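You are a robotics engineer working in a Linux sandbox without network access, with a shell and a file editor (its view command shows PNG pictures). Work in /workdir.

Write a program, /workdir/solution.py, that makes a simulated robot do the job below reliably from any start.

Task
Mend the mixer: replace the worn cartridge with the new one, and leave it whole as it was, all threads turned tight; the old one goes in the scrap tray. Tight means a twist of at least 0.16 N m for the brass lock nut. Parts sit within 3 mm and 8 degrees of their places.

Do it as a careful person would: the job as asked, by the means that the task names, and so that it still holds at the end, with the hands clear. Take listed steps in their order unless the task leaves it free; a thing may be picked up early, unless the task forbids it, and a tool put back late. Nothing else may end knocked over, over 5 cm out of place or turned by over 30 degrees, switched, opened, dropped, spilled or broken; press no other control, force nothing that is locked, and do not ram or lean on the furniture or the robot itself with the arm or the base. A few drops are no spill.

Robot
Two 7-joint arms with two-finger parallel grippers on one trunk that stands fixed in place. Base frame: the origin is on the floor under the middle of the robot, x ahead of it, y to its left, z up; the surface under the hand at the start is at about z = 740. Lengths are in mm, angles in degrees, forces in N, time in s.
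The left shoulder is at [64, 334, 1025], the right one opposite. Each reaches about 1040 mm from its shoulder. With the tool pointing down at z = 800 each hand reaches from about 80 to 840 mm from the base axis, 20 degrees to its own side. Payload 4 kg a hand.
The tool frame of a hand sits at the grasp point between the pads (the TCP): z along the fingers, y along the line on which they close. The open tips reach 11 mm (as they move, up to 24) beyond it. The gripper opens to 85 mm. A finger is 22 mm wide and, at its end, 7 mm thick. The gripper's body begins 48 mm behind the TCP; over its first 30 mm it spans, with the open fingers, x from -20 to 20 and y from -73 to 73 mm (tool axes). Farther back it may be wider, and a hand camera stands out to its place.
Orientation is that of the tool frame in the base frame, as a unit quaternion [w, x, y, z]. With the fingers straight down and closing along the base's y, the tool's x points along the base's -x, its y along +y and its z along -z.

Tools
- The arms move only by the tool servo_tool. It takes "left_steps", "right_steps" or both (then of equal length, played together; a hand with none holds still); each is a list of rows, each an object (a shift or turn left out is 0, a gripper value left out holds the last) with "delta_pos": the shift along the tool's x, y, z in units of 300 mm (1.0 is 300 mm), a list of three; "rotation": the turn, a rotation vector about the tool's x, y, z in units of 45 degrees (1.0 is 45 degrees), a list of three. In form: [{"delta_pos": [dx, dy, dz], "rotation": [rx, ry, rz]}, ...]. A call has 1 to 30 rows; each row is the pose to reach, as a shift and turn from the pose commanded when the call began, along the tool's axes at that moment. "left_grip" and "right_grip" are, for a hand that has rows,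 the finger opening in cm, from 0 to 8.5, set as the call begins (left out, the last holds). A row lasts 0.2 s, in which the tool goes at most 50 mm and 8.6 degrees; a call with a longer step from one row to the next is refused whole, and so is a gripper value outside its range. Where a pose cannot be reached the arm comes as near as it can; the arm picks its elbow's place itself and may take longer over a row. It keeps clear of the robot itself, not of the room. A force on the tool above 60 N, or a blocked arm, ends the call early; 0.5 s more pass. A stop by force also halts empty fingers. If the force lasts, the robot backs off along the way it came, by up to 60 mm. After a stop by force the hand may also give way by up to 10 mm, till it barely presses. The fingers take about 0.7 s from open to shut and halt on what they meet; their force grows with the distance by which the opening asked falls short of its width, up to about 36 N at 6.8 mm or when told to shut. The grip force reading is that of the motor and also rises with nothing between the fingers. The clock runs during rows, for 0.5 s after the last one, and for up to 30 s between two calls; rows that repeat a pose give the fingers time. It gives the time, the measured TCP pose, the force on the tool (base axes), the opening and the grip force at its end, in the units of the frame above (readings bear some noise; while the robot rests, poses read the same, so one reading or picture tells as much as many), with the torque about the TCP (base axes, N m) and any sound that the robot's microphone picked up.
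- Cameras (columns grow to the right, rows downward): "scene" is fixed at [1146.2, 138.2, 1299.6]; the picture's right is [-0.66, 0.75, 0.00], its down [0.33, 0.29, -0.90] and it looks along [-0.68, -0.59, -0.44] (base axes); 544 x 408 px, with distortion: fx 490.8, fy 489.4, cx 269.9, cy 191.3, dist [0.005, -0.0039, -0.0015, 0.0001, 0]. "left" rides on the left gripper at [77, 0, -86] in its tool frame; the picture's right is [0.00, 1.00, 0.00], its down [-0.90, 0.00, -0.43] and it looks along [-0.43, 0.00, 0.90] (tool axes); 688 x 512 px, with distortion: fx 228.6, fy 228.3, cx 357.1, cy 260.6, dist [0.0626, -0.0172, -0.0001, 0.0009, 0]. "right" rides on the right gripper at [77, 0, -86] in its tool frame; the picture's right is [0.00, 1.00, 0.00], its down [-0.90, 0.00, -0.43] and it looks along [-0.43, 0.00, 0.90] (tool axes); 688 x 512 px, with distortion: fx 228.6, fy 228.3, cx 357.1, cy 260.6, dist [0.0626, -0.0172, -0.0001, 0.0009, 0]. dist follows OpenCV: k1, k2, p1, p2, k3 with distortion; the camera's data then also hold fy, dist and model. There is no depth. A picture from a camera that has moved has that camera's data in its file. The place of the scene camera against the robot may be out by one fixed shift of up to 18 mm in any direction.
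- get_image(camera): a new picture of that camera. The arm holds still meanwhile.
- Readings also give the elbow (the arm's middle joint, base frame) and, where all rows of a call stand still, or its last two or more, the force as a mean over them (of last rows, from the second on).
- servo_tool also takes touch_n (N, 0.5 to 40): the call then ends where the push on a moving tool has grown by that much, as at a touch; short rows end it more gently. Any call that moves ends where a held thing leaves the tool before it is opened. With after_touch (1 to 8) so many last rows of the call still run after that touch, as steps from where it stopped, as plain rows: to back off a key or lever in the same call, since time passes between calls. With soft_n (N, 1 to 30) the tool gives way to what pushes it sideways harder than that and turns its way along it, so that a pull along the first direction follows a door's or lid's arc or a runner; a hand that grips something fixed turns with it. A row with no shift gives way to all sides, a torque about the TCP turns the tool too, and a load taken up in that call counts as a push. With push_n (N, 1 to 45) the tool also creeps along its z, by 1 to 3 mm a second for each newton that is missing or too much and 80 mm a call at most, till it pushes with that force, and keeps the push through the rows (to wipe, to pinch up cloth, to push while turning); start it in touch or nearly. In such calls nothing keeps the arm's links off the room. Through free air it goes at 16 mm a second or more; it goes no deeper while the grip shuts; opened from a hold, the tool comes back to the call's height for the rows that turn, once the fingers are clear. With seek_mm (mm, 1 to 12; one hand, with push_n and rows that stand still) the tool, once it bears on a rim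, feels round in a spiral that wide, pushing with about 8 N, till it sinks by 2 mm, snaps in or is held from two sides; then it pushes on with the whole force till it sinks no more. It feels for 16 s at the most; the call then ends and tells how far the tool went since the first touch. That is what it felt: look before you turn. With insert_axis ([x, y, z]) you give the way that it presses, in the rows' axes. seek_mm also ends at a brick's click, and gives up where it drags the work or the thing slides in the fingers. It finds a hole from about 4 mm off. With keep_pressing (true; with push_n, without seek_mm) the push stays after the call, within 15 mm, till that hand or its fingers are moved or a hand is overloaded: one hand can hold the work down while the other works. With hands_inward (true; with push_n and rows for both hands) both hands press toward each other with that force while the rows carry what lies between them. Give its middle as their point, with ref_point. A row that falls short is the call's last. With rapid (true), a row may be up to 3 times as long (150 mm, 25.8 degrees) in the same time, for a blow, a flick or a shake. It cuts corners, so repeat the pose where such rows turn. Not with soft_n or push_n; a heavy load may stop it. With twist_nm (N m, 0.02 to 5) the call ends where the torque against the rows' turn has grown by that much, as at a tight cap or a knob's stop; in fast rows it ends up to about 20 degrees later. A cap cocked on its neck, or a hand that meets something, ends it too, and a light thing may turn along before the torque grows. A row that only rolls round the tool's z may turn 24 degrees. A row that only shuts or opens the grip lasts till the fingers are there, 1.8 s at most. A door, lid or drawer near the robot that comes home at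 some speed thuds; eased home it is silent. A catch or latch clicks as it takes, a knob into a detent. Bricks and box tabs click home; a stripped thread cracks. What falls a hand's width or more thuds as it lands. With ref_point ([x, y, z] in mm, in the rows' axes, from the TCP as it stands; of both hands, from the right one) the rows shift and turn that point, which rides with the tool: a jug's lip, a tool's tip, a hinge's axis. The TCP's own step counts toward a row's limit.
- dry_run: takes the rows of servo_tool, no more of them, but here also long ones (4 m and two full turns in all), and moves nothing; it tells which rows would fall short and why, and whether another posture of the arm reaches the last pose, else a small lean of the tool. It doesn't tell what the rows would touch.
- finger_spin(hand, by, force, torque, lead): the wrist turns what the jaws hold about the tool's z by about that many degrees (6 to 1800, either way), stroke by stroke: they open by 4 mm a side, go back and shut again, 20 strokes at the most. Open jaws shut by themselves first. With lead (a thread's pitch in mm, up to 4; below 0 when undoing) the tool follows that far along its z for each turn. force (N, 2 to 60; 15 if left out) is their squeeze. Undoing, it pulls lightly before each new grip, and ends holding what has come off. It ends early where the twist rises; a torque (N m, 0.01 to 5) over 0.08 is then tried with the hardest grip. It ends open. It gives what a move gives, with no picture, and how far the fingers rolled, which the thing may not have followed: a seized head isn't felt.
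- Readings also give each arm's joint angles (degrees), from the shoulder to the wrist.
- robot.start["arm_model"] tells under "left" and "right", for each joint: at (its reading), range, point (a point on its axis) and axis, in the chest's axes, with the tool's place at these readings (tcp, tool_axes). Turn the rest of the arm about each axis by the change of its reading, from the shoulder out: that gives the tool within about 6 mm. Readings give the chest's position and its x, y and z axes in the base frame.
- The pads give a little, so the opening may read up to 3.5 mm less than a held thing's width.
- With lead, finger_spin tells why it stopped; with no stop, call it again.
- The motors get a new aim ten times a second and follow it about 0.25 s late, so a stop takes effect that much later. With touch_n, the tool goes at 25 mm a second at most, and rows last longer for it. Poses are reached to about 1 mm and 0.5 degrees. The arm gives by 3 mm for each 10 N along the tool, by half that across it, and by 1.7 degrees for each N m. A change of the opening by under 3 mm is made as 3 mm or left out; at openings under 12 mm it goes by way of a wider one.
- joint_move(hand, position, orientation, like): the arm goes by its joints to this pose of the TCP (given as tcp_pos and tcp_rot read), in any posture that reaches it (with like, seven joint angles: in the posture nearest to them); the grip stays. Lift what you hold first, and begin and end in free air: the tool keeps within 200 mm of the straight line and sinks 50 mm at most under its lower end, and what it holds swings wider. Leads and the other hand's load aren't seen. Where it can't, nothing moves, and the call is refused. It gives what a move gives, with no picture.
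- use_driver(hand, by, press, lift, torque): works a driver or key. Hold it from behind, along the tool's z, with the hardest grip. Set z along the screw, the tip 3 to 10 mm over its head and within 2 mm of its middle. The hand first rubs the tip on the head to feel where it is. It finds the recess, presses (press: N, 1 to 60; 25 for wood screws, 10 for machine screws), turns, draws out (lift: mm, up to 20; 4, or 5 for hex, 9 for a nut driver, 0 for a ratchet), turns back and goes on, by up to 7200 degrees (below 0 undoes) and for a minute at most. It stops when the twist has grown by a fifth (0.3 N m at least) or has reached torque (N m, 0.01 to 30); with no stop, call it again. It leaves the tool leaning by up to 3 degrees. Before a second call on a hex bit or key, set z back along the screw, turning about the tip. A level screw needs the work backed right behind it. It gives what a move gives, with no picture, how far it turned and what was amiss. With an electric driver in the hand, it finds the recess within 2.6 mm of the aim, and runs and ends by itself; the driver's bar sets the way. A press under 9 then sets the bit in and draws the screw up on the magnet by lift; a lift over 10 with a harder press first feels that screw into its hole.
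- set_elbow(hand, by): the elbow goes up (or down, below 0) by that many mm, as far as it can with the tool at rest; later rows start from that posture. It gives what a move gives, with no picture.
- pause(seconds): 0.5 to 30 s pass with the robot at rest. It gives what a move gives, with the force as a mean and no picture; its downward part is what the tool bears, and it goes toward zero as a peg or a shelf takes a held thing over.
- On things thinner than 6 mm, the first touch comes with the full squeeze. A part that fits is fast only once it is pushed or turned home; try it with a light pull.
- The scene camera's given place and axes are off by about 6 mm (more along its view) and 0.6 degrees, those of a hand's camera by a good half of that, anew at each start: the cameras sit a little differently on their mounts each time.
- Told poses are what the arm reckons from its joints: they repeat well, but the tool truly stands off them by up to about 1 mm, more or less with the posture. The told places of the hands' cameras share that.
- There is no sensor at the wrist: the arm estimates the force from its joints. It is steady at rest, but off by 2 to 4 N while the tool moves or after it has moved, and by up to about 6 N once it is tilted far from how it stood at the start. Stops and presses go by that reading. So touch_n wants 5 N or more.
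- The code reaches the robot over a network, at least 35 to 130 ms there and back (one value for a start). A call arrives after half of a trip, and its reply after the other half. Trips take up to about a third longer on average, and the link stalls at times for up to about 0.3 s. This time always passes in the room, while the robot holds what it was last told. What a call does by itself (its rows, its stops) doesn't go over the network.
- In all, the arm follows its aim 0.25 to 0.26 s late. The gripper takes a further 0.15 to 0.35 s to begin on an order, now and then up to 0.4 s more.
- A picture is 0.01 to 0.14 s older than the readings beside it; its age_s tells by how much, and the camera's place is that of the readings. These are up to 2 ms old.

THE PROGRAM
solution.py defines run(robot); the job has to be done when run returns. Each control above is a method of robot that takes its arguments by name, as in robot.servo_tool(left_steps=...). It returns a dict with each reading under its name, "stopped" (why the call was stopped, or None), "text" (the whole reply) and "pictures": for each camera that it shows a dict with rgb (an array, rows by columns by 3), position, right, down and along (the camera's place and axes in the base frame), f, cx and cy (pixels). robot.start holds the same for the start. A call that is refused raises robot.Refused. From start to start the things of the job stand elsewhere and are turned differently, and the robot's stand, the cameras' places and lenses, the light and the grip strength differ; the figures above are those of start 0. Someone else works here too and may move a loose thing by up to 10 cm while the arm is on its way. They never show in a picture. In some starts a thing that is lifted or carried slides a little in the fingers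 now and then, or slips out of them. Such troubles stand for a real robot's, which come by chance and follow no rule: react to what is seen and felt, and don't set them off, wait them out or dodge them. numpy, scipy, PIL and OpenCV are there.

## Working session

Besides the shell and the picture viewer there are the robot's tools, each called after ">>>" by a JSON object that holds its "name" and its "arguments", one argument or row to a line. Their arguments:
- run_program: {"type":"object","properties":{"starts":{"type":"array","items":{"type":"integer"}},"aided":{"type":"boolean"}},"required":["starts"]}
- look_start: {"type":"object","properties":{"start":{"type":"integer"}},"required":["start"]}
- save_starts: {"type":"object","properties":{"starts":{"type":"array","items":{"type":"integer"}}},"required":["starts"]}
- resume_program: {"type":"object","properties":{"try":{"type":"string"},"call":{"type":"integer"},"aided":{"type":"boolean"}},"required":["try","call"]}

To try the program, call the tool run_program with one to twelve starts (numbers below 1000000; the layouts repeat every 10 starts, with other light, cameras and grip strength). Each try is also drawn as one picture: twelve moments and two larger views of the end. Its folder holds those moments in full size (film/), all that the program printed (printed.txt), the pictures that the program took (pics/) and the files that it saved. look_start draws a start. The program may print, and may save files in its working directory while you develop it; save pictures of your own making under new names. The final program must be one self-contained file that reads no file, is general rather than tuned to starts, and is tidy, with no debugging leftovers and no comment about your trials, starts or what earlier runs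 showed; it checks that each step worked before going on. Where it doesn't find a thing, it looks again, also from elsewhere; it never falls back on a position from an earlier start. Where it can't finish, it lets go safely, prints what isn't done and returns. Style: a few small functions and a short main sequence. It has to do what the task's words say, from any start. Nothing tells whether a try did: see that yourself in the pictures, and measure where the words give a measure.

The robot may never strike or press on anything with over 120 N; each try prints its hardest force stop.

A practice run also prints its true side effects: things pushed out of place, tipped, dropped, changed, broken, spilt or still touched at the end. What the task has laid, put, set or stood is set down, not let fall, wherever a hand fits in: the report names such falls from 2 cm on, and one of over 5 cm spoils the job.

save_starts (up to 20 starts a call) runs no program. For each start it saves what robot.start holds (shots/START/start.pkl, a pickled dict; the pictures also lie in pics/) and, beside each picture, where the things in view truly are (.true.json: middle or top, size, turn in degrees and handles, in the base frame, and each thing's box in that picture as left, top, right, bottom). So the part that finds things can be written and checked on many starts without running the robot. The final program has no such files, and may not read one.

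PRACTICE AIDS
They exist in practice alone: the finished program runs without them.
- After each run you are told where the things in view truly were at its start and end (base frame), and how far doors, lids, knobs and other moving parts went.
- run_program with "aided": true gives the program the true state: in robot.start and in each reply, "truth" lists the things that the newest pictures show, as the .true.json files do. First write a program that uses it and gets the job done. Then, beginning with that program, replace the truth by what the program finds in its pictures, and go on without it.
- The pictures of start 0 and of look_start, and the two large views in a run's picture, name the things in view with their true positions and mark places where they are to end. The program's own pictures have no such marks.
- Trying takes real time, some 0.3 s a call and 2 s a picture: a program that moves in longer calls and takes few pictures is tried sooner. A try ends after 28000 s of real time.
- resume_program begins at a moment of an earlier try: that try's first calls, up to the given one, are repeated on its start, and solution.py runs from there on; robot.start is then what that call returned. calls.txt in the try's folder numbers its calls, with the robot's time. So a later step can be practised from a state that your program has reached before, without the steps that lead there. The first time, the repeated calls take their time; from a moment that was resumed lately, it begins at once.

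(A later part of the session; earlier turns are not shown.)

```bash
cd /workdir; uptime; for r in 048_start23 050_start124; do echo == $r; grep -v "\. search\|\. fit" runs/$r/printed.txt | cut -c1-175 | grep -v "rise<\|TRUE [^t]" | sed 's/J \[[^]]*\]//' | head -150; done
```

```text
 00:06:01 up 17:15,  0 users,  load average: 0.01, 0.07, 0.14
== 048_start23
        TRUE tap lever [483.0, 93.0, 763.0] yaw 102.0 tilt 180 [751.0, 776.0]
=== [0] step 2 after call 0: take_off lever
[75.5] travel<view_tap r [571.5  31.1 978.2] yaw 90.2 F [ 0.5  1.5 -1.2] T -0.08 open 61.9  {'right_grip': 6.2}  
        TRUE tap lever [483.0, 93.0, 763.0] yaw 102.0 tilt 180 [751.0, 776.0]
[75.5] look v001_view_tap_lift_off
[75.5] look v002_see_lever_lift_off
[79.3] see_lever<lift_off r [551.   16.5 978.4] yaw 90.1 F [2.8 0.4 1. ] T -0.05 open 61.9    
[79.3] look v003_see_lever_lift_off
[81.1] see_lever<lift_off r [530.7   1.6 978.1] yaw 90.1 F [ 2.1 -0.2  2.9] T 0.07 open 61.9    
[81.1] look v004_see_lever_lift_off
[82.7] release<lift_off r [530.8   1.6 978. ] yaw 90.1 F [ 2.1 -0.1  3. ] T 0.06 open 61.9  {'right_grip': 6.2}  
[85.9] travel<locate r [530.   56.4 997.9] yaw -179.9 F [0.1 0.6 0.5] T -0.02 open 61.9    
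[85.9] look v005_locate_pick
      . spot lever-lying [476.5 131.6 751.1 100.4] 0.94 ERR [1.4 1.4 0.1] tilt 180.0 yaw 178.4 (4.4s)
[95.5] travel<hover r [485.1 120.1 981.5] yaw -15.3 F [-0.3  1.5  1.1] T -0.20 open 65.3  {'right_grip': 6.4}  
[97.1] travel<hover r [476.6 131.8 977.9] yaw 16.3 F [ 0.8  0.4 -1. ] T -0.12 open 65.3  {'right_grip': 6.4}  
[99.0] travel<hover r [475.8 131.5 821.3] yaw 16.2 F [ 1.5  1.6 -0.7] T -0.07 open 65.3    
[99.0] look v006_inspect_locate
      . spot lever-lying [474.  130.6 751.1 104.7] 0.94 ERR [-1.1  0.5  0.1] tilt 180.0 yaw -177.3 (2.3s)
[105.9] travel<pick r [474.5 130.7 978.2] yaw -45.2 F [ 0.5  2.5 -0.7] T -0.10 open 65.3    
[112.5] lift<pick r [474.1 130.9 835.7] yaw -45.2 F [-0.8  0.  -0.6] T 0.17 open 65.3  {'touch_n': 10}  
[115.8] lift<pick r [474.  130.4 776.9] yaw -45.1 F [-1.3  1.2  0.1] T 0.08 open 65.3  {'touch_n': 10}  
[117.7] grasp<lift r [474.  130.5 777.3] yaw -45.1 F [-1.2  1.   0.2] T 0.05 open 41.3  {'right_grip': 0.0}  
[118.9] lift<pick r [473.8 130.8 807.4] yaw -45.2 F [-1.   2.3  0.6] T -0.22 open 30.5   STOP row 4 (right hand): the held thing left the tool; 
Trying again: the lever is not in the fingers.
[120.6] release r [473.9 130.7 807.5] yaw -45.2 F [-0.9  2.3  0.6] T -0.22 open 62.4  {'right_grip': 6.2}  
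[122.6]  r [473.6 130.9 868.5] yaw -45.2 F [ 1.1 -0.4 -0.7] T -0.04 open 62.9    
[129.4] travel<hover r [473.8 130.6 977.9] yaw 153.2 F [-0.2  2.6 -1.5] T -0.10 open 62.4  {'right_grip': 6.4}  
[131.2] travel<hover r [473.9 130.8 977.8] yaw 114.6 F [ 0.6  0.4 -2.1] T 0.13 open 62.4  {'right_grip': 6.4}  
[133.0] travel<hover r [473.8 130.3 821. ] yaw 114.7 F [ 1.1  0.1 -1.3] T -0.04 open 62.4    
[133.0] look v007_inspect_locate
      . spot lever-lying [474.8 129.7 751.1 100.6] 0.90 ERR [ 0.1 -0.6  0.1] tilt 180.0 yaw 179.6 (1.8s)
[141.9] travel<pick r [475.4 129.5 977.9] yaw -80.8 F [-0.9  1.   0.3] T -0.05 open 62.4    
[143.6] travel<pick r [475.1 129.6 978.2] yaw -49.2 F [ 0.5  3.4 -1.3] T -0.01 open 62.4    
[150.2] lift<pick r [475.  129.5 835.3] yaw -49.3 F [ 0.3 -0.5  0. ] T 0.03 open 62.4  {'touch_n': 10}  
[153.4] lift<pick r [475.1 129.4 776.7] yaw -49.3 F [ 3.2 -0.4 -0.4] T 0.11 open 62.4  {'touch_n': 10}  
[155.3] grasp<lift r [475.2 129.5 777.1] yaw -49.3 F [ 3.1 -0.5 -0.5] T 0.11 open 41.5  {'right_grip': 0.0}  
[156.8] lift<pick r [475.4 130.1 806.9] yaw -49.4 F [ 0.8  1.2 -1.5] T -0.05 open 41.5    
      . tipping_spot [ 445.1 -112.9  751.1  -80. ] r 445 tw 250 room 20 (2.5s)
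Trying again: the lever is not in the fingers.
[162.4] release r [475.4 130.1 903.3] yaw -49.3 F [-0.5 -0.5 -0.4] T 0.02 open 62.4  {'right_grip': 6.2}  
[164.4]  r [475.5 130.  964.1] yaw -49.3 F [ 0.4 -0.6  0. ] T -0.10 open 62.4    
[170.4] travel<view_tap r [546.7  55.3 978. ] yaw 145.1 F [0.5 2.9 0.7] T -0.10 open 62.4  {'right_grip': 6.2}  
[172.7] travel<view_tap r [571.7  30.4 977.8] yaw 89.8 F [2.2 1.7 0.3] T -0.13 open 62.4  {'right_grip': 6.2}  
        TRUE tap lever [479.0, 103.0, 763.0] yaw 90.0 tilt 180 [751.0, 776.0]
[172.7] look v008_view_tap_lift_off
[172.7] look v009_see_lever_lift_off
[176.1] see_lever<lift_off r [550.4  16.2 978.2] yaw 89.8 F [-0.3  2.   0.5] T -0.15 open 62.4    
[176.1] look v010_see_lever_lift_off
[177.9] see_lever<lift_off r [530.1   1.  978.4] yaw 89.8 F [-0.7  1.2  0.5] T -0.03 open 62.4    
[177.9] look v011_see_lever_lift_off
[179.5] release<lift_off r [530.3   1.1 978. ] yaw 89.9 F [-0.7  1.4  0.4] T -0.03 open 62.4  {'right_grip': 6.2}  
[182.7] travel<locate r [529.8  56.9 997.5] yaw -179.9 F [-0.6  0.4 -0.7] T -0.18 open 62.4    
[182.7] look v012_locate_pick
      . spot lever-lying [481.4 140.6 751.1  87. ] 0.94 ERR [ 2.4 -0.4  0.1] tilt 180.0 yaw 177.0 (3.9s)
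[191.9] travel<hover r [481.1 140.9 977.5] yaw -12.7 F [ 1.  -0.6 -0.3] T -0.05 open 62.4  {'right_grip': 6.4}  
[194.4] travel<hover r [481.1 140.3 821.4] yaw -12.9 F [ 0.1  1.5 -0.2] T -0.01 open 65.5    
        TRUE tap lever [479.0, 178.0, 763.0] yaw 90.0 tilt 180 [751.0, 776.0]
[194.4] look v013_inspect_locate
      . spot lever-lying [478.2 215.5 751.1  92.8] 0.94 ERR [-0.8 -0.5  0.1] tilt 180.0 yaw -177.2 (2.2s)
[203.6] travel<hover r [471.2 195.8 977.9] yaw -178.9 F [-0.2  1.7  0.2] T -0.03 open 65.5  {'right_grip': 6.4}  
[205.1] travel<hover r [469.8 203.6 977.7] yaw 157.6 F [ 0.1  0.7 -2.6] T 0.07 open 65.5  {'right_grip': 6.4}  
[206.9] travel<hover r [478.1 215.3 821.1] yaw 157.6 F [-1.6  1.3 -1.6] T 0.09 open 65.5    
[206.9] look v014_inspect_locate
      . spot lever-lying [480.4 216.7 751.1  87.9] 0.93 ERR [1.4 0.7 0.1] tilt 180.0 yaw 177.9 (1.9s)
[213.1] travel<pick r [470.3 202.6 978. ] yaw 102.9 F [ 1.   0.8 -0.3] T 0.01 open 65.5    
[219.7] lift<pick r [469.8 202.8 835.6] yaw 103.0 F [ 0.7 -0.7 -1.9] T 0.00 open 65.5  {'touch_n': 10}  
[222.9] lift<pick r [470.1 202.4 776.8] yaw 103.0 F [-0.3 -0.2 -0.6] T 0.15 open 65.5  {'touch_n': 10}  
[224.8] grasp<lift r [471.5 203.3 780.3] yaw 103.1 F [2.2 1.9 0.8] T 0.02 open 41.5  {'right_grip': 0.0}  
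[226.2] lift<pick r [469.5 202.8 806.5] yaw 103.1 F [-0.9  2.3 -0.5] T -0.18 open 41.5    
      . tipping_spot [ 445.1 -112.9  751.1  -80. ] r 445 tw 250 room 20 (2.6s)
[235.7] travel<tip_over r [448.7 -61.5 978.7] yaw -95.5 F [ 1.   1.  -0.9] T -0.06 open 41.5    
[237.3] travel<tip_over r [ 444.8 -113.3  978.6] yaw -65.1 F [0.6 0.7 1.2] T -0.07 open 41.5    
[239.2] travel<tip_over r [ 444.4 -113.7  807.8] yaw -64.7 F [ 0.4  1.4 -2. ] T -0.12 open 41.3    
[241.5] feel<new r [ 444.2 -113.1  780.5] yaw -64.7 F [-1.   1.9  0.1] T 0.03 open 41.3  {'touch_n': 6.5} STOP row 9 (right hand): TOUCH 
      . feel 3.4 
[242.8] release<tip_over r [ 444.2 -113.1  780.5] yaw -64.7 F [-0.9  2.1 -0.4] T 0.02 open 52.3  {'right_grip': 5.2}  
[245.0] tip_over<pick r [ 445.1 -113.4  776.9] yaw -80.0 tilt 52 F [-1.7  1.8  0.9] T -0.14 open 52.3    
[246.9] grasp<tip_over r [ 444.9 -113.2  777. ] yaw -80.0 tilt 52 F [-1.7  1.2  0.8] T -0.15 open 41.3  {'right_grip': 0.0}  
[248.0] swing_over<tip_over r [ 444.2 -113.8  876.7] yaw -80.1 tilt 52 F [-1.9  1.2  0. ] T -0.26 open 0.5   STOP row 4 (right hand): the held t
Trying again: the lever is not in the fingers.
[249.6] release r [ 444.4 -113.6  876.7] yaw -80.1 tilt 52 F [-1.9  1.2  0.5] T -0.18 open 62.4  {'right_grip': 6.2}  
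[251.7]  r [ 444.  -114.   936.7] yaw -80.2 tilt 52 F [-0.3  0.5  1.4] T -0.15 open 62.4    
[256.7] travel<hover r [ 445.  -112.6  977.8] yaw -154.7 F [-0.2  0.6 -2.7] T -0.18 open 65.3  {'right_grip': 6.4}  
[258.7] travel<hover r [ 445.2 -112.7  821.6] yaw -154.6 F [-1.   1.9 -1.8] T 0.01 open 65.3    
        TRUE tap lever [443.0, -100.0, 763.0] yaw -67.0 tilt 180 [751.0, 776.0]
[258.7] look v015_inspect_locate
      . spot lever-lying [ 459.3 -134.4  751.1  295.6] 0.91 ERR [1.5 0.6 0.1] tilt 180.0 yaw -177.4 (2.0s)
[263.9] travel<hover r [ 459.1 -134.4  977.6] yaw -154.6 F [-0.3  0.7 -1.6] T -0.07 open 65.3  {'right_grip': 6.4}  
[265.8] travel<hover r [ 460.1 -134.4  820.9] yaw -154.6 F [-1.3  0.7  0.8] T -0.03 open 65.3    
[265.8] look v016_inspect_locate
      . spot lever-lying [ 459.4 -134.2  751.1  295.5] 0.92 ERR [1.5 0.7 0.1] tilt 180.0 yaw -177.5 (2.0s)
[272.4] travel<pick r [ 459.4 -134.5  978.2] yaw -94.5 F [0.5 1.1 0.9] T -0.07 open 65.3    
[279.0] lift<pick r [ 459.3 -134.2  835.7] yaw -94.5 F [-0.2 -0.2  0.2] T 0.11 open 65.3  {'touch_n': 10}  
[282.2] lift<pick r [ 459.2 -134.3  776.8] yaw -94.5 F [1.  1.8 0.4] T 0.00 open 65.3  {'touch_n': 10}  
[284.1] grasp<lift r [ 459.2 -134.3  777.1] yaw -94.5 F [1.2 2.  0.4] T -0.01 open 41.5  {'right_grip': 0.0}  
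[285.5] lift<pick r [ 459.6 -134.3  806.9] yaw -94.5 F [-1.4  2.8  1. ] T -0.22 open 41.5    
      . tipping_spot [ 445.1 -112.9  751.1  -80. ] r 445 tw 250 room 20 (2.8s)
[291.4] travel<tip_over r [ 445.5 -112.9  978.4] yaw -110.0 F [-0.7  1.1  0. ] T 0.02 open 41.5    
[293.2] travel<tip_over r [ 444.2 -112.8  807.1] yaw -110.0 F [-1.   0.2 -0.9] T -0.19 open 41.5    
[295.9] feel<new r [ 445.  -113.1  777. ] yaw -110.0 F [-2.2 -0.8 -0.2] T 0.02 open 41.5  {'touch_n': 6.5} STOP row 10 (right hand): TOUCH 
      . feel -0.1 
[296.9] release<tip_over r [ 445.  -113.1  777. ] yaw -110.0 F [-1.7 -0.6 -1. ] T 0.03 open 52.8  {'right_grip': 5.2}  
[299.3] tip_over<pick r [ 445.3 -112.8  776.9] yaw -79.7 tilt 52 F [-1.4  1.   2.6] T -0.01 open 52.8    
[301.2] grasp<tip_over r [ 444.9 -113.1  777.3] yaw -79.7 tilt 52 F [-1.1  1.   2.9] T 0.01 open 41.5  {'right_grip': 0.0}  
[302.6] swing_over<tip_over r [ 444.4 -113.1  876.5] yaw -79.7 tilt 52 F [-1.  -1.4 -0.5] T -0.22 open 41.5    
[306.0] swing_over<tip_over r [ 457.4 -181.5  876.3] yaw -80.0 tilt -45 F [3.1 3.3 1.4] T -0.58 open 41.5    
[308.8] feel<new r [ 457.  -181.3  846.2] yaw -80.2 tilt -45 F [-0.1  0.   1.6] T -0.06 open 41.5  {'touch_n': 6.5} STOP row 11 (right hand): TO
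      . feel -4.9 
[310.8] swing_over<tip_over r [ 452.1 -152.3  841.4] yaw -80.2 tilt -33 F [0.7 0.6 1.3] T -0.30 open 41.5    
[313.4] swing_over<tip_over r [ 446.5 -122.8  812.7] yaw -80.2 tilt -33 F [0.3 2.9 0.4] T -0.35 open 41.5    
[315.4] swing_over<tip_over r [ 445.5 -113.2  785.1] yaw -80.2 tilt -33 F [0.9 0.5 2.5] T -0.29 open 41.5    
[317.0] feel<new r [ 444.6 -113.   775.9] yaw -80.2 tilt -33 F [-0.6  2.1  2.6] T -0.08 open 41.3  {'touch_n': 6.5} STOP row 5 (right hand): TOU
      . feel -2.2 
[318.2] release<tip_over r [ 445.7 -112.8  775.8] yaw -80.2 tilt -33 F [0.  1.4 1.5] T -0.08 open 61.9  {'right_grip': 6.2}  
[319.8] tip_over<pick r [ 444.9 -113.   891. ] yaw -80.1 tilt -33 F [2.4 1.1 0.9] T -0.46 open 61.9    
[324.6] travel<hover r [ 444.9 -113.   978.2] yaw -155.0 F [2.8 1.2 0. ] T -0.17 open 65.3  {'right_grip': 6.4}  
[326.4] travel<hover r [ 445.7 -112.8  820.5] yaw -155.0 F [0.5 0.9 0.5] T 0.02 open 65.3    
        TRUE tap lever [457.0, -153.0, 763.0] yaw 110.0 tilt 0 [751.0, 776.0]
[326.4] look v017_inspect_locate
      . spot lever [ 444.4 -116.5  751.1  291. ] 1.00 ERR [0.4 0.8 0.1] tilt 0.0 yaw 1.0 (2.1s)
[333.2] travel<pick r [ 444.6 -116.5  978. ] yaw -83.9 F [-0.5  1.3 -0.8] T 0.07 open 65.3    
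[339.9] lift<pick r [ 444.1 -116.8  835.5] yaw -83.9 F [-0.6  2.2  0.8] T 0.08 open 65.3  {'touch_n': 10}  
[343.1] lift<pick r [ 444.4 -116.9  777.4] yaw -84.0 F [ 0.6  0.4 -0.1] T -0.08 open 65.3  {'touch_n': 10}  
[345.0] grasp<lift r [ 444.4 -116.3  777.7] yaw -84.0 F [ 1.4  1.1 -1.4] T -0.15 open 41.5  {'right_grip': 0.0}  
[346.4] lift<pick r [ 444.4 -116.9  807.2] yaw -84.0 F [ 0.9  0.9 -1.2] T -0.32 open 41.5    
      . free_spot lever [441.   30.4 751.1  90.1] 
[353.4] travel<set_down r [442.1   2.2 977.6] yaw 113.7 F [-0.1  1.3 -4.1] T -0.16 open 41.5    
[355.3] travel<set_down r [440.5  30.8 978.1] yaw 75.0 F [ 0.2  0.8 -1.2] T -0.21 open 41.5    
[357.1] travel<set_down r [440.8  30.5 807.3] yaw 75.2 F [ 2.3 -0.3 -1.1] T -0.11 open 41.5    
[359.8] feel<new r [441.5  29.7 777.6] yaw 75.0 F [-0.6 -1.5  0.7] T 0.03 open 41.5  {'touch_n': 6.5} STOP row 10 (right hand): TOUCH 
      . feel 0.5 
[361.0] release<set_down r [441.4  31.  777.6] yaw 75.0 F [ 1.1 -0.4 -1. ] T 0.07 open 62.4  {'right_grip': 6.2}  
[362.2] set_down<park r [441.2  30.5 821.4] yaw 75.0 F [1.  0.9 0.2] T -0.20 open 62.4    
[369.1] travel<hover r [440.8  30.7 977.9] yaw -121.8 F [ 0.5  0.  -0.9] T -0.07 open 62.4  {'right_grip': 6.4}  
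[371.5] travel<hover r [441.   30.1 978.1] yaw -59.7 F [ 2.3 -1.1 -1.2] T -0.17 open 62.4  {'right_grip': 6.4}  
[373.3] travel<hover r [440.7  30.2 820.8] yaw -59.7 F [ 1.3 -0.5  0.9] T -0.08 open 62.4    
        TRUE tap lever [443.0, 70.0, 763.0] yaw -91.0 tilt 0 [751.0, 776.0]
[373.3] look v018_inspect_locate
      . spot lever [441.1  31.2 751.1  88.8] 0.95 ERR [-1.2 -0.8  0.1] tilt 0.0 yaw -0.2 (2.4s)
The mixer is mended.
[381.5] rest<switch r [ 339.8 -455.  1110.2] yaw -100.0 F [-0.2  1.5  1. ] T -0.01 open 85.2  {'right_grip': 8.5}  
                                                                                                                                                                               
== 050_start124
        TRUE tap lever [485.0, 210.0, 808.0] yaw -140.0 tilt 142 [760.0, 855.0]
=== [0] step 2 after call 0: take_off lever
[66.4] travel<view_tap l [522.2 180.6 978.4] yaw 90.5 F [ 1.  -0.4 -0.7] T 0.06 open 62.1  {'left_grip': 6.2}  
        TRUE tap lever [485.0, 210.0, 808.0] yaw -140.0 tilt 142 [760.0, 855.0]
[66.4] look v001_view_tap_lift_off
[66.4] look v002_see_lever_lift_off
[70.4] see_lever<lift_off l [497.7 189.2 978.4] yaw 90.5 F [ 1.7 -0.5 -1.5] T 0.02 open 62.1    
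[70.4] look v003_see_lever_lift_off
[72.1] see_lever<lift_off l [474.2 197.2 978.6] yaw 90.5 F [ 0.5 -1.1 -0.4] T 0.06 open 62.1    
[72.1] look v004_see_lever_lift_off
[73.5] release<lift_off l [474.3 197.1 978.3] yaw 90.5 F [ 0.5 -1.1 -0.6] T 0.06 open 62.1  {'left_grip': 6.2}  
[76.7] travel<locate l [474.2 211.5 997.9] yaw 180.0 F [ 0.2 -0.5 -0.6] T -0.02 open 62.1    
[76.7] look v005_locate_pick
      . spot lever-lying [466.2 188.  760.8 237.7] 0.84 ERR [10.4  2.4  0.8] tilt 142.0 yaw -162.3 (4.3s)
[83.3] travel<hover l [466.3 188.1 977.3] yaw 133.0 F [ 0.4  1.4 -1.9] T 0.19 open 65.3  {'left_grip': 6.4}  
[83.3] look v006_inspect_locate
      . spot lever-lying [513.2 153.  760.8 290.8] 0.75 ERR [ 57.3 -32.5   0.8] tilt 142.0 yaw -109.2 (2.2s)
[87.9] travel<hover l [513.2 152.8 978.2] yaw -174.3 F [ 1.5  2.4 -0.4] T -0.07 open 65.3  {'left_grip': 6.4}  
[87.9] look v007_inspect_locate
      . spot lever-lying [474.4 155.2 760.8 244.2] 0.80 ERR [ 18.5 -30.4   0.8] tilt 142.0 yaw -155.8 (2.0s)
[95.2] travel<hover l [477.9 155.4 978.1] yaw 23.8 F [ 1.4  0.7 -0.8] T 0.08 open 65.3  {'left_grip': 6.4}  
[96.4] travel<hover l [474.8 155.1 977.8] yaw 8.5 F [ 1.3  0.9 -1.2] T 0.10 open 65.3  {'left_grip': 6.4}  
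[96.4] look v008_inspect_locate
      . spot lever-lying [459.  189.  760.8 217. ] 0.94 ERR [3.1 3.4 0.8] tilt 142.0 yaw 177.0 (2.1s)
[102.5] travel<hover l [459.  189.  977.5] yaw 127.0 F [ 1.4 -0.1 -1.6] T 0.10 open 65.3  {'left_grip': 6.4}  
[102.5] look v009_inspect_locate
      . spot lever-lying [451.4 193.1 750.8 231.6] 0.77 ERR [-4.5  7.5 -9.2] tilt 142.0 yaw -168.4 (2.1s)
[108.8] travel<hover l [459.1 189.1 977. ] yaw -112.8 F [ 1.   0.3 -0.6] T 0.19 open 65.3  {'left_grip': 6.4}  
[108.8] look v010_inspect_locate
      . spot lever-lying [452.5 180.8 750.8 212.3] 0.85 ERR [-3.4 -4.8 -9.2] tilt 142.0 yaw 172.3 (2.0s)
[116.3] travel<pick l [454.6 183.2 977.9] yaw 80.8 F [-0.5 -0.3 -2.8] T 0.08 open 65.3    
[118.7] travel<pick l [452.8 180.9 978.2] yaw 17.2 F [ 1.3  0.6 -0.4] T 0.10 open 65.3    
[125.3] lift<pick l [452.5 180.9 835.1] yaw 17.4 F [ 0.4  0.4 -1.1] T 0.10 open 65.3  {'touch_n': 10}  
[127.1] lift<pick l [452.9 180.3 816.9] yaw 17.5 F [-1.   0.3  0.2] T 0.09 open 65.3  {'touch_n': 10} STOP row 6 (left hand): TOUCH 
Trying again: the fingers met something on their way to the lever.
[127.9] release l [452.6 181.3 817.1] yaw 17.5 F [-0.2 -0.6 -1.2] T 0.05 open 65.3  {'left_grip': 6.529999999999999}  
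[129.8]  l [453.4 181.1 876.8] yaw 17.5 F [ 1.3  0.9 -1.4] T -0.08 open 65.3    
[135.9] travel<hover l [453.7 181.2 977.7] yaw 177.3 F [ 0.7  0.5 -0.4] T 0.04 open 65.3  {'left_grip': 6.4}  
        TRUE thrust ring [521.0, 180.0, 887.0] yaw -90.0 tilt 0 [883.0, 892.0]
[135.9] look v011_inspect_locate
      . spot lever-lying [449.2 187.8 750.8 230.7] 0.82 ERR [-6.7  2.2 -9.2] tilt 142.0 yaw -169.3 (2.0s)
[143.0] travel<pick l [449.2 188.1 977.6] yaw 20.4 F [ 0.7  0.2 -1.7] T 0.06 open 65.3    
[149.6] lift<pick l [449.6 187.5 835.1] yaw 20.5 F [ 0.3  1.3 -1.1] T 0.06 open 65.3  {'touch_n': 10}  
[151.5] lift<pick l [449.5 187.9 817.2] yaw 20.6 F [ 1.4  1.2 -1.5] T 0.05 open 65.3  {'touch_n': 10} STOP row 7 (left hand): TOUCH 
Trying again: the fingers met something on their way to the lever.
[152.2] release l [449.4 187.6 817.3] yaw 20.6 F [0.9 1.3 0.2] T 0.03 open 65.3  {'left_grip': 6.529999999999999}  
[154.2]  l [449.8 188.  876.9] yaw 20.6 F [ 0.8  0.  -2.4] T -0.05 open 65.3    
[160.5] travel<hover l [450.6 187.8 977.2] yaw -172.9 F [ 0.3 -0.2 -0.7] T 0.09 open 65.3  {'left_grip': 6.4}  
[162.8] travel<hover l [449.5 188.1 977.8] yaw -109.2 F [ 1.6  0.6 -1.2] T 0.05 open 65.3  {'left_grip': 6.4}  
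[162.8] look v012_inspect_locate
      . spot lever-lying [453.  181.4 750.8 210.2] 0.88 ERR [-2.9 -4.2 -9.2] tilt 142.0 yaw 170.2 (2.2s)
[170.3] travel<pick l [451.9 183.  977.8] yaw 85.4 F [ 1.   1.4 -0.5] T -0.04 open 65.3    
[172.9] travel<pick l [453.4 181.3 977.7] yaw 15.1 F [ 1.5  0.8 -2.3] T 0.02 open 65.3    
[179.4] lift<pick l [453.3 181.5 835.1] yaw 15.2 F [-0.5  1.8  1.6] T 0.00 open 65.3  {'touch_n': 10}  
[181.3] lift<pick l [454.4 181.4 817.1] yaw 15.3 F [1.5 0.2 0.8] T 0.10 open 65.3  {'touch_n': 10} STOP row 7 (left hand): TOUCH 
Trying again: the fingers met something on their way to the lever.
[182.1] release l [453.4 180.9 817.7] yaw 15.4 F [2.  0.6 0.9] T 0.11 open 65.3  {'left_grip': 6.529999999999999}  
[184.1]  l [453.9 181.2 876.9] yaw 15.3 F [ 1.7 -1.  -2.8] T 0.04 open 65.3    
[190.4] travel<hover l [454.1 180.5 977.8] yaw -179.5 F [ 0.6  0.  -2. ] T 0.14 open 65.3  {'left_grip': 6.4}  
[194.3] travel<hover l [453.1 181.2 977.5] yaw -53.7 F [-0.5  0.3 -1. ] T 0.01 open 65.3  {'left_grip': 6.4}  
[194.3] look v013_inspect_locate
      . spot lever-lying [457.6 184.  760.8 210.1] 0.92 ERR [ 1.8 -1.6  0.8] tilt 142.0 yaw 170.1 (2.1s)
[201.7] travel<lean_away l [456.  182.4 978. ] yaw 140.8 F [ 1.2  0.  -2.4] T 0.10 open 65.3  {'left_grip': 6.4}  
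[205.2] travel<lean_away l [457.5 184.2 977.2] yaw 30.1 F [ 0.1  0.7 -1.1] T 0.11 open 65.3  {'left_grip': 6.4}  
[207.0] lean_away<pick l [457.8 184.  977.5] yaw 30.0 tilt -33 F [ 1.2  1.  -2.8] T 0.04 open 65.3    
[207.9] set_aside<pick l [451.  179.6 977.7] yaw 30.0 tilt -33 F [ 2.2  1.3 -3. ] T 0.11 open 65.3    
[214.5] lift<set_aside l [450.6 180.1 835.8] yaw 30.0 tilt -33 F [-0.2 -0.9 -1.7] T 0.28 open 65.3  {'touch_n': 10}  
[217.2] lift<set_aside l [450.  180.5 786.3] yaw 30.0 tilt -33 F [ 0.2 -0.3  0.4] T 0.31 open 65.3  {'touch_n': 10}  
[218.6] grasp<lift l [450.2 180.2 787.6] yaw 30.1 tilt -33 F [-1.5 -1.4  6. ] T 0.17 open 41.3  {'left_grip': 0.0}  
[219.9] lift<set_aside l [450.4 179.9 816.6] yaw 30.1 tilt -33 F [ 0.3  0.3 -3.5] T -0.04 open 41.3    
[222.5] set_aside<pick l [450.1 179.8 978.1] yaw 30.1 tilt -33 F [ 0.1 -0.9 -3.1] T 0.10 open 41.3    
      . tipping_spot [399.2 311.8 750.8  86. ] r 340 tw 90 room 20 (4.2s)
[228.8] set_aside<pick l [399.2 311.3 978.3] yaw 85.9 tilt -33 F [-0.5 -0.9 -2.7] T -0.24 open 41.3    
[230.6] set_aside<pick l [399.6 311.8 837.3] yaw 86.0 tilt -33 F [-0.8  0.3 -3. ] T -0.21 open 41.3    
[234.9] feel<new l [399.8 311.8 775.6] yaw 86.0 tilt -33 F [-1.1 -0.6 -0.7] T -0.25 open 41.3  {'touch_n': 6.5} STOP row 19 (left hand): TOUCH 
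      . feel -1.2 
[236.0] release<set_aside l [399.8 311.8 775.6] yaw 86.0 tilt -33 F [-0.9 -0.4 -1.2] T -0.23 open 62.4  {'left_grip': 6.2}  
[238.0] set_aside<pick l [398.6 311.4 977.9] yaw 85.8 tilt -33 F [ 1.4 -0.4 -2.1] T -0.03 open 62.4    
[242.1] travel<hover l [399.1 311.9 977.7] yaw 27.9 F [ 0.3  0.2 -3.2] T 0.07 open 65.3  {'left_grip': 6.4}  
[243.9] travel<hover l [399.  311.6 820.6] yaw 28.0 F [ 1.2  0.1 -0.9] T 0.09 open 65.3    
        TRUE tap lever [396.0, 377.0, 763.0] yaw -82.0 tilt 180 [751.0, 776.0]
[243.9] look v014_inspect_locate
      . spot lever-lying [403.3 339.9 750.8 275.5] 0.93 ERR [ 2.   0.5 -0.2] tilt 180.0 yaw 177.5 (2.1s)
[249.2] travel<hover l [402.8 339.8 977.8] yaw 35.5 F [-0.8 -2.8 -1.3] T 0.11 open 65.3  {'left_grip': 6.4}  
[250.9] travel<hover l [403.2 340.1 820.9] yaw 35.5 F [0.8 1.  0. ] T 0.07 open 65.3    
[250.9] look v015_inspect_locate
      . spot lever-lying [403.  340.4 750.8 276. ] 0.83 ERR [ 1.7  1.1 -0.2] tilt 180.0 yaw 178.0 (2.2s)
[257.6] travel<pick l [403.  340.8 977.8] yaw 96.2 F [0.5 0.  0.2] T -0.03 open 65.3    
[264.1] lift<pick l [402.5 340.2 835.6] yaw 96.0 F [-0.4 -0.8  0.7] T 0.12 open 65.3  {'touch_n': 10}  
[267.3] lift<pick l [402.5 340.1 776.5] yaw 96.0 F [ 0.5 -0.5  1. ] T 0.21 open 65.3  {'touch_n': 10}  
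[269.1] grasp<lift l [402.4 340.1 776.7] yaw 96.0 F [ 0.7 -0.5  1.1] T 0.22 open 41.9  {'left_grip': 0.0}  
[270.5] lift<pick l [403.1 340.1 806.8] yaw 96.2 F [ 1.6  0.  -3.7] T -0.09 open 41.9    
      . tipping_spot [399.2 311.8 750.8  86. ] r 340 tw 90 room 20 (4.3s)
[277.7] travel<tip_over l [399.4 311.2 977.6] yaw 86.3 F [ 0.5  2.9 -2.3] T 0.11 open 41.9    
[279.4] travel<tip_over l [398.3 311.1 807. ] yaw 86.3 F [-0.2 -1.3 -0.7] T 0.20 open 41.9    
[281.9] feel<new l [399.5 311.2 776.4] yaw 86.3 F [-0.7  0.4  0.4] T 0.28 open 41.9  {'touch_n': 6.5} STOP row 10 (left hand): TOUCH 
      . feel -0.4 
[283.1] release<tip_over l [399.5 311.2 776.4] yaw 86.3 F [-0.8  0.1 -0.4] T 0.28 open 51.8  {'left_grip': 5.2}  
[284.8] tip_over<pick l [399.  311.9 777.4] yaw 85.8 tilt -33 F [ 1.   0.4 -1.9] T -0.01 open 51.5    
[286.9] grasp<tip_over l [398.9 311.9 777.4] yaw 85.8 tilt -33 F [ 1.   0.3 -1.9] T -0.01 open 41.6  {'left_grip': 0.0}  
[288.2] swing_over<tip_over l [399.2 311.3 875.9] yaw 85.7 tilt -33 F [-0.3 -0.1 -3.4] T -0.33 open 41.6    
[291.6] swing_over<tip_over l [393.6 242.  875.8] yaw 86.1 tilt 64 F [-0.5  0.8 -0.2] T 0.55 open 41.6    
[294.2] feel<new l [394.4 242.1 846. ] yaw 85.9 tilt 64 F [0.8 1.9 0.4] T 0.42 open 41.6  {'touch_n': 6.5} STOP row 10 (left hand): TOUCH 
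      . feel -4.8 
[296.4] swing_over<tip_over l [396.8 272.2 840.8] yaw 86.0 tilt 52 F [2.5 0.2 2.2] T 0.23 open 41.6    
[298.9] swing_over<tip_over l [398.5 302.  813. ] yaw 85.9 tilt 53 F [2.3 1.1 1.5] T 0.65 open 41.3    
[300.9] swing_over<tip_over l [398.7 311.8 784.6] yaw 85.9 tilt 53 F [2.1 1.4 2.1] T 0.46 open 40.6    
[302.5] feel<new l [398.6 312.5 773.3] yaw 86.2 tilt 52 F [1.8 3.3 1.4] T 0.26 open 40.6  {'touch_n': 6.5} STOP row 5 (left hand): TOUCH 
      . feel -4.5 
[303.6] release<tip_over l [398.8 311.2 773.5] yaw 85.8 tilt 52 F [ 2.2  1.8 -1.1] T 0.32 open 62.1  {'left_grip': 6.2}  
[305.2] tip_over<pick l [397.8 310.2 890.9] yaw 85.7 tilt 51 F [ 1.5  0.7 -1.7] T 0.19 open 62.1    
[309.7] travel<hover l [399.1 310.7 977.9] yaw 27.9 F [-0.4  1.1 -1.1] T 0.03 open 65.3  {'left_grip': 6.4}  
[311.5] travel<hover l [398.9 311.3 820.2] yaw 28.0 F [ 0.3  1.2 -0.3] T 0.03 open 65.3    
        TRUE tap lever [388.0, 270.0, 763.0] yaw 75.0 tilt 0 [751.0, 776.0]
[311.5] look v016_inspect_locate
      . spot lever [400.7 308.9 750.8 254.1] 0.93 ERR [ 2.9  2.1 -0.2] tilt 0.0 yaw -0.9 (2.5s)
[318.3] travel<pick l [400.6 308.5 977.5] yaw 89.0 F [ 1.8  3.2 -0.7] T 0.06 open 65.3    
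[324.9] lift<pick l [400.4 308.9 835.7] yaw 89.0 F [-0.3  1.4  0.1] T 0.32 open 65.3  {'touch_n': 10}  
[328.0] lift<pick l [400.4 308.8 777.1] yaw 89.0 F [-0.3  0.6 -1.4] T 0.13 open 65.3  {'touch_n': 10}  
[329.7] grasp<lift l [400.1 308.8 777.2] yaw 89.0 F [ 0.   0.4 -1.7] T 0.09 open 41.6  {'left_grip': 0.0}  
[331.1] lift<pick l [400.9 308.6 807.1] yaw 89.0 F [ 0.9  0.6 -3.9] T 0.10 open 41.6    
      . free_spot lever [400.3 262.7 750.8  90. ] 
[338.0] travel<set_down l [400.3 269.8 978. ] yaw -106.3 F [ 1.7  0.  -1.7] T 0.03 open 41.6    
[339.6] travel<set_down l [400.3 262.9 977.3] yaw -75.2 F [-0.1  2.4 -3.1] T 0.01 open 41.6    
[341.3] travel<set_down l [399.8 263.1 806.7] yaw -75.2 F [ 1.2  0.1 -0.9] T 0.15 open 41.6    
[343.8] feel<new l [399.5 263.  776.8] yaw -75.2 F [-0.4  1.4  0.1] T 0.24 open 41.6  {'touch_n': 6.5} STOP row 10 (left hand): TOUCH 
      . feel 0.0 
[345.2] release<set_down l [400.4 263.1 776.9] yaw -75.2 F [-0.4  1.4 -1.2] T 0.24 open 62.1  {'left_grip': 6.2}  
[346.3] set_down<park l [400.3 263.2 821.3] yaw -75.2 F [ 0.1  1.1 -1.6] T -0.04 open 62.1    
[352.2] travel<hover l [401.4 263.  977.7] yaw 150.2 F [ 0.1  0.7 -3. ] T 0.06 open 64.6  {'left_grip': 6.4}  
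[354.0] travel<hover l [400.6 262.1 821. ] yaw 150.3 F [ 0.8  0.6 -0.2] T 0.07 open 64.6    
        TRUE tap lever [457.0, 353.0, 761.0] yaw -105.0 tilt 9 [739.0, 782.0]
[354.0] look v017_inspect_locate
      . spot lever [443.4 321.7 750.8  70.9] 0.96 ERR [-3.7  5.4 11.8] tilt 9.0 yaw -4.1 (2.4s)
[361.8] travel<hover l [443.8 321.4 977.5] yaw -109.2 F [ 0.1 -0.8 -2.4] T 0.00 open 64.6  {'left_grip': 6.4}  
        TRUE tap lever [456.0, 351.0, 763.0] yaw -104.0 tilt 0 [751.0, 776.0]
[361.8] look v018_inspect_locate
      . spot lever-lying [447.3 312.3 750.8 256.6] 0.90 ERR [ 0.5 -1.8 -0.2] tilt 0.0 yaw -179.4 (2.2s)
The mixer is mended.
[368.8] rest<switch l [ 340.   455.6 1110.2] yaw 100.0 F [ 1.1 -0.2 -1.9] T 0.04 open 85.1  {'left_grip': 8.5}  
                                                                                                                                                                               
```

```bash
cd /workdir; grep -A8 "look v018" runs/050_start124/printed.txt | cut -c1-200; python - <<'EOF'
import cv2,numpy as np
ims=[cv2.imread(f'/workdir/runs/{f}_inspect_locate.png') for f in ('050_start124/v017','050_start124/v018','050_start124/v015','031_start66/v012')]
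cv2.imwrite('/tmp/a.png',np.vstack([np.hstack([cv2.resize(i[150:400,220:500],None,fx=2.5,fy=2.5,interpolation=cv2.INTER_CUBIC) for i in ims[k:k+2]]) for k in (0,2)]))
EOF
```

```text
[361.8] look v018_inspect_locate
      . search lever r150 [447.4 241.7 750.8   0. ] 0.00 0 
      . search lever-lying r150 [445.4 315.7 750.8 255. ] 0.96 ERR [-10.6 -35.3  -0.2] tilt 0.0 (1.3s)
      . fit lever-lying [447.3 312.3 750.8 256.6] from [445.4 315.7 750.8 255. ] c 0.52 ERR [ -8.7 -38.7  -0.2] tilt 0.0 
      . spot lever-lying [447.3 312.3 750.8 256.6] 0.90 ERR [ 0.5 -1.8 -0.2] tilt 0.0 yaw -179.4 (2.2s)
The mixer is mended.
[368.8] rest<switch l [ 340.   455.6 1110.2] yaw 100.0 F [ 1.1 -0.2 -1.9] T 0.04 open 85.1 J [-11  -2  13  96   0  85 104] {'left_grip': 8.5}  
                                                                                                                                                                                                        
```

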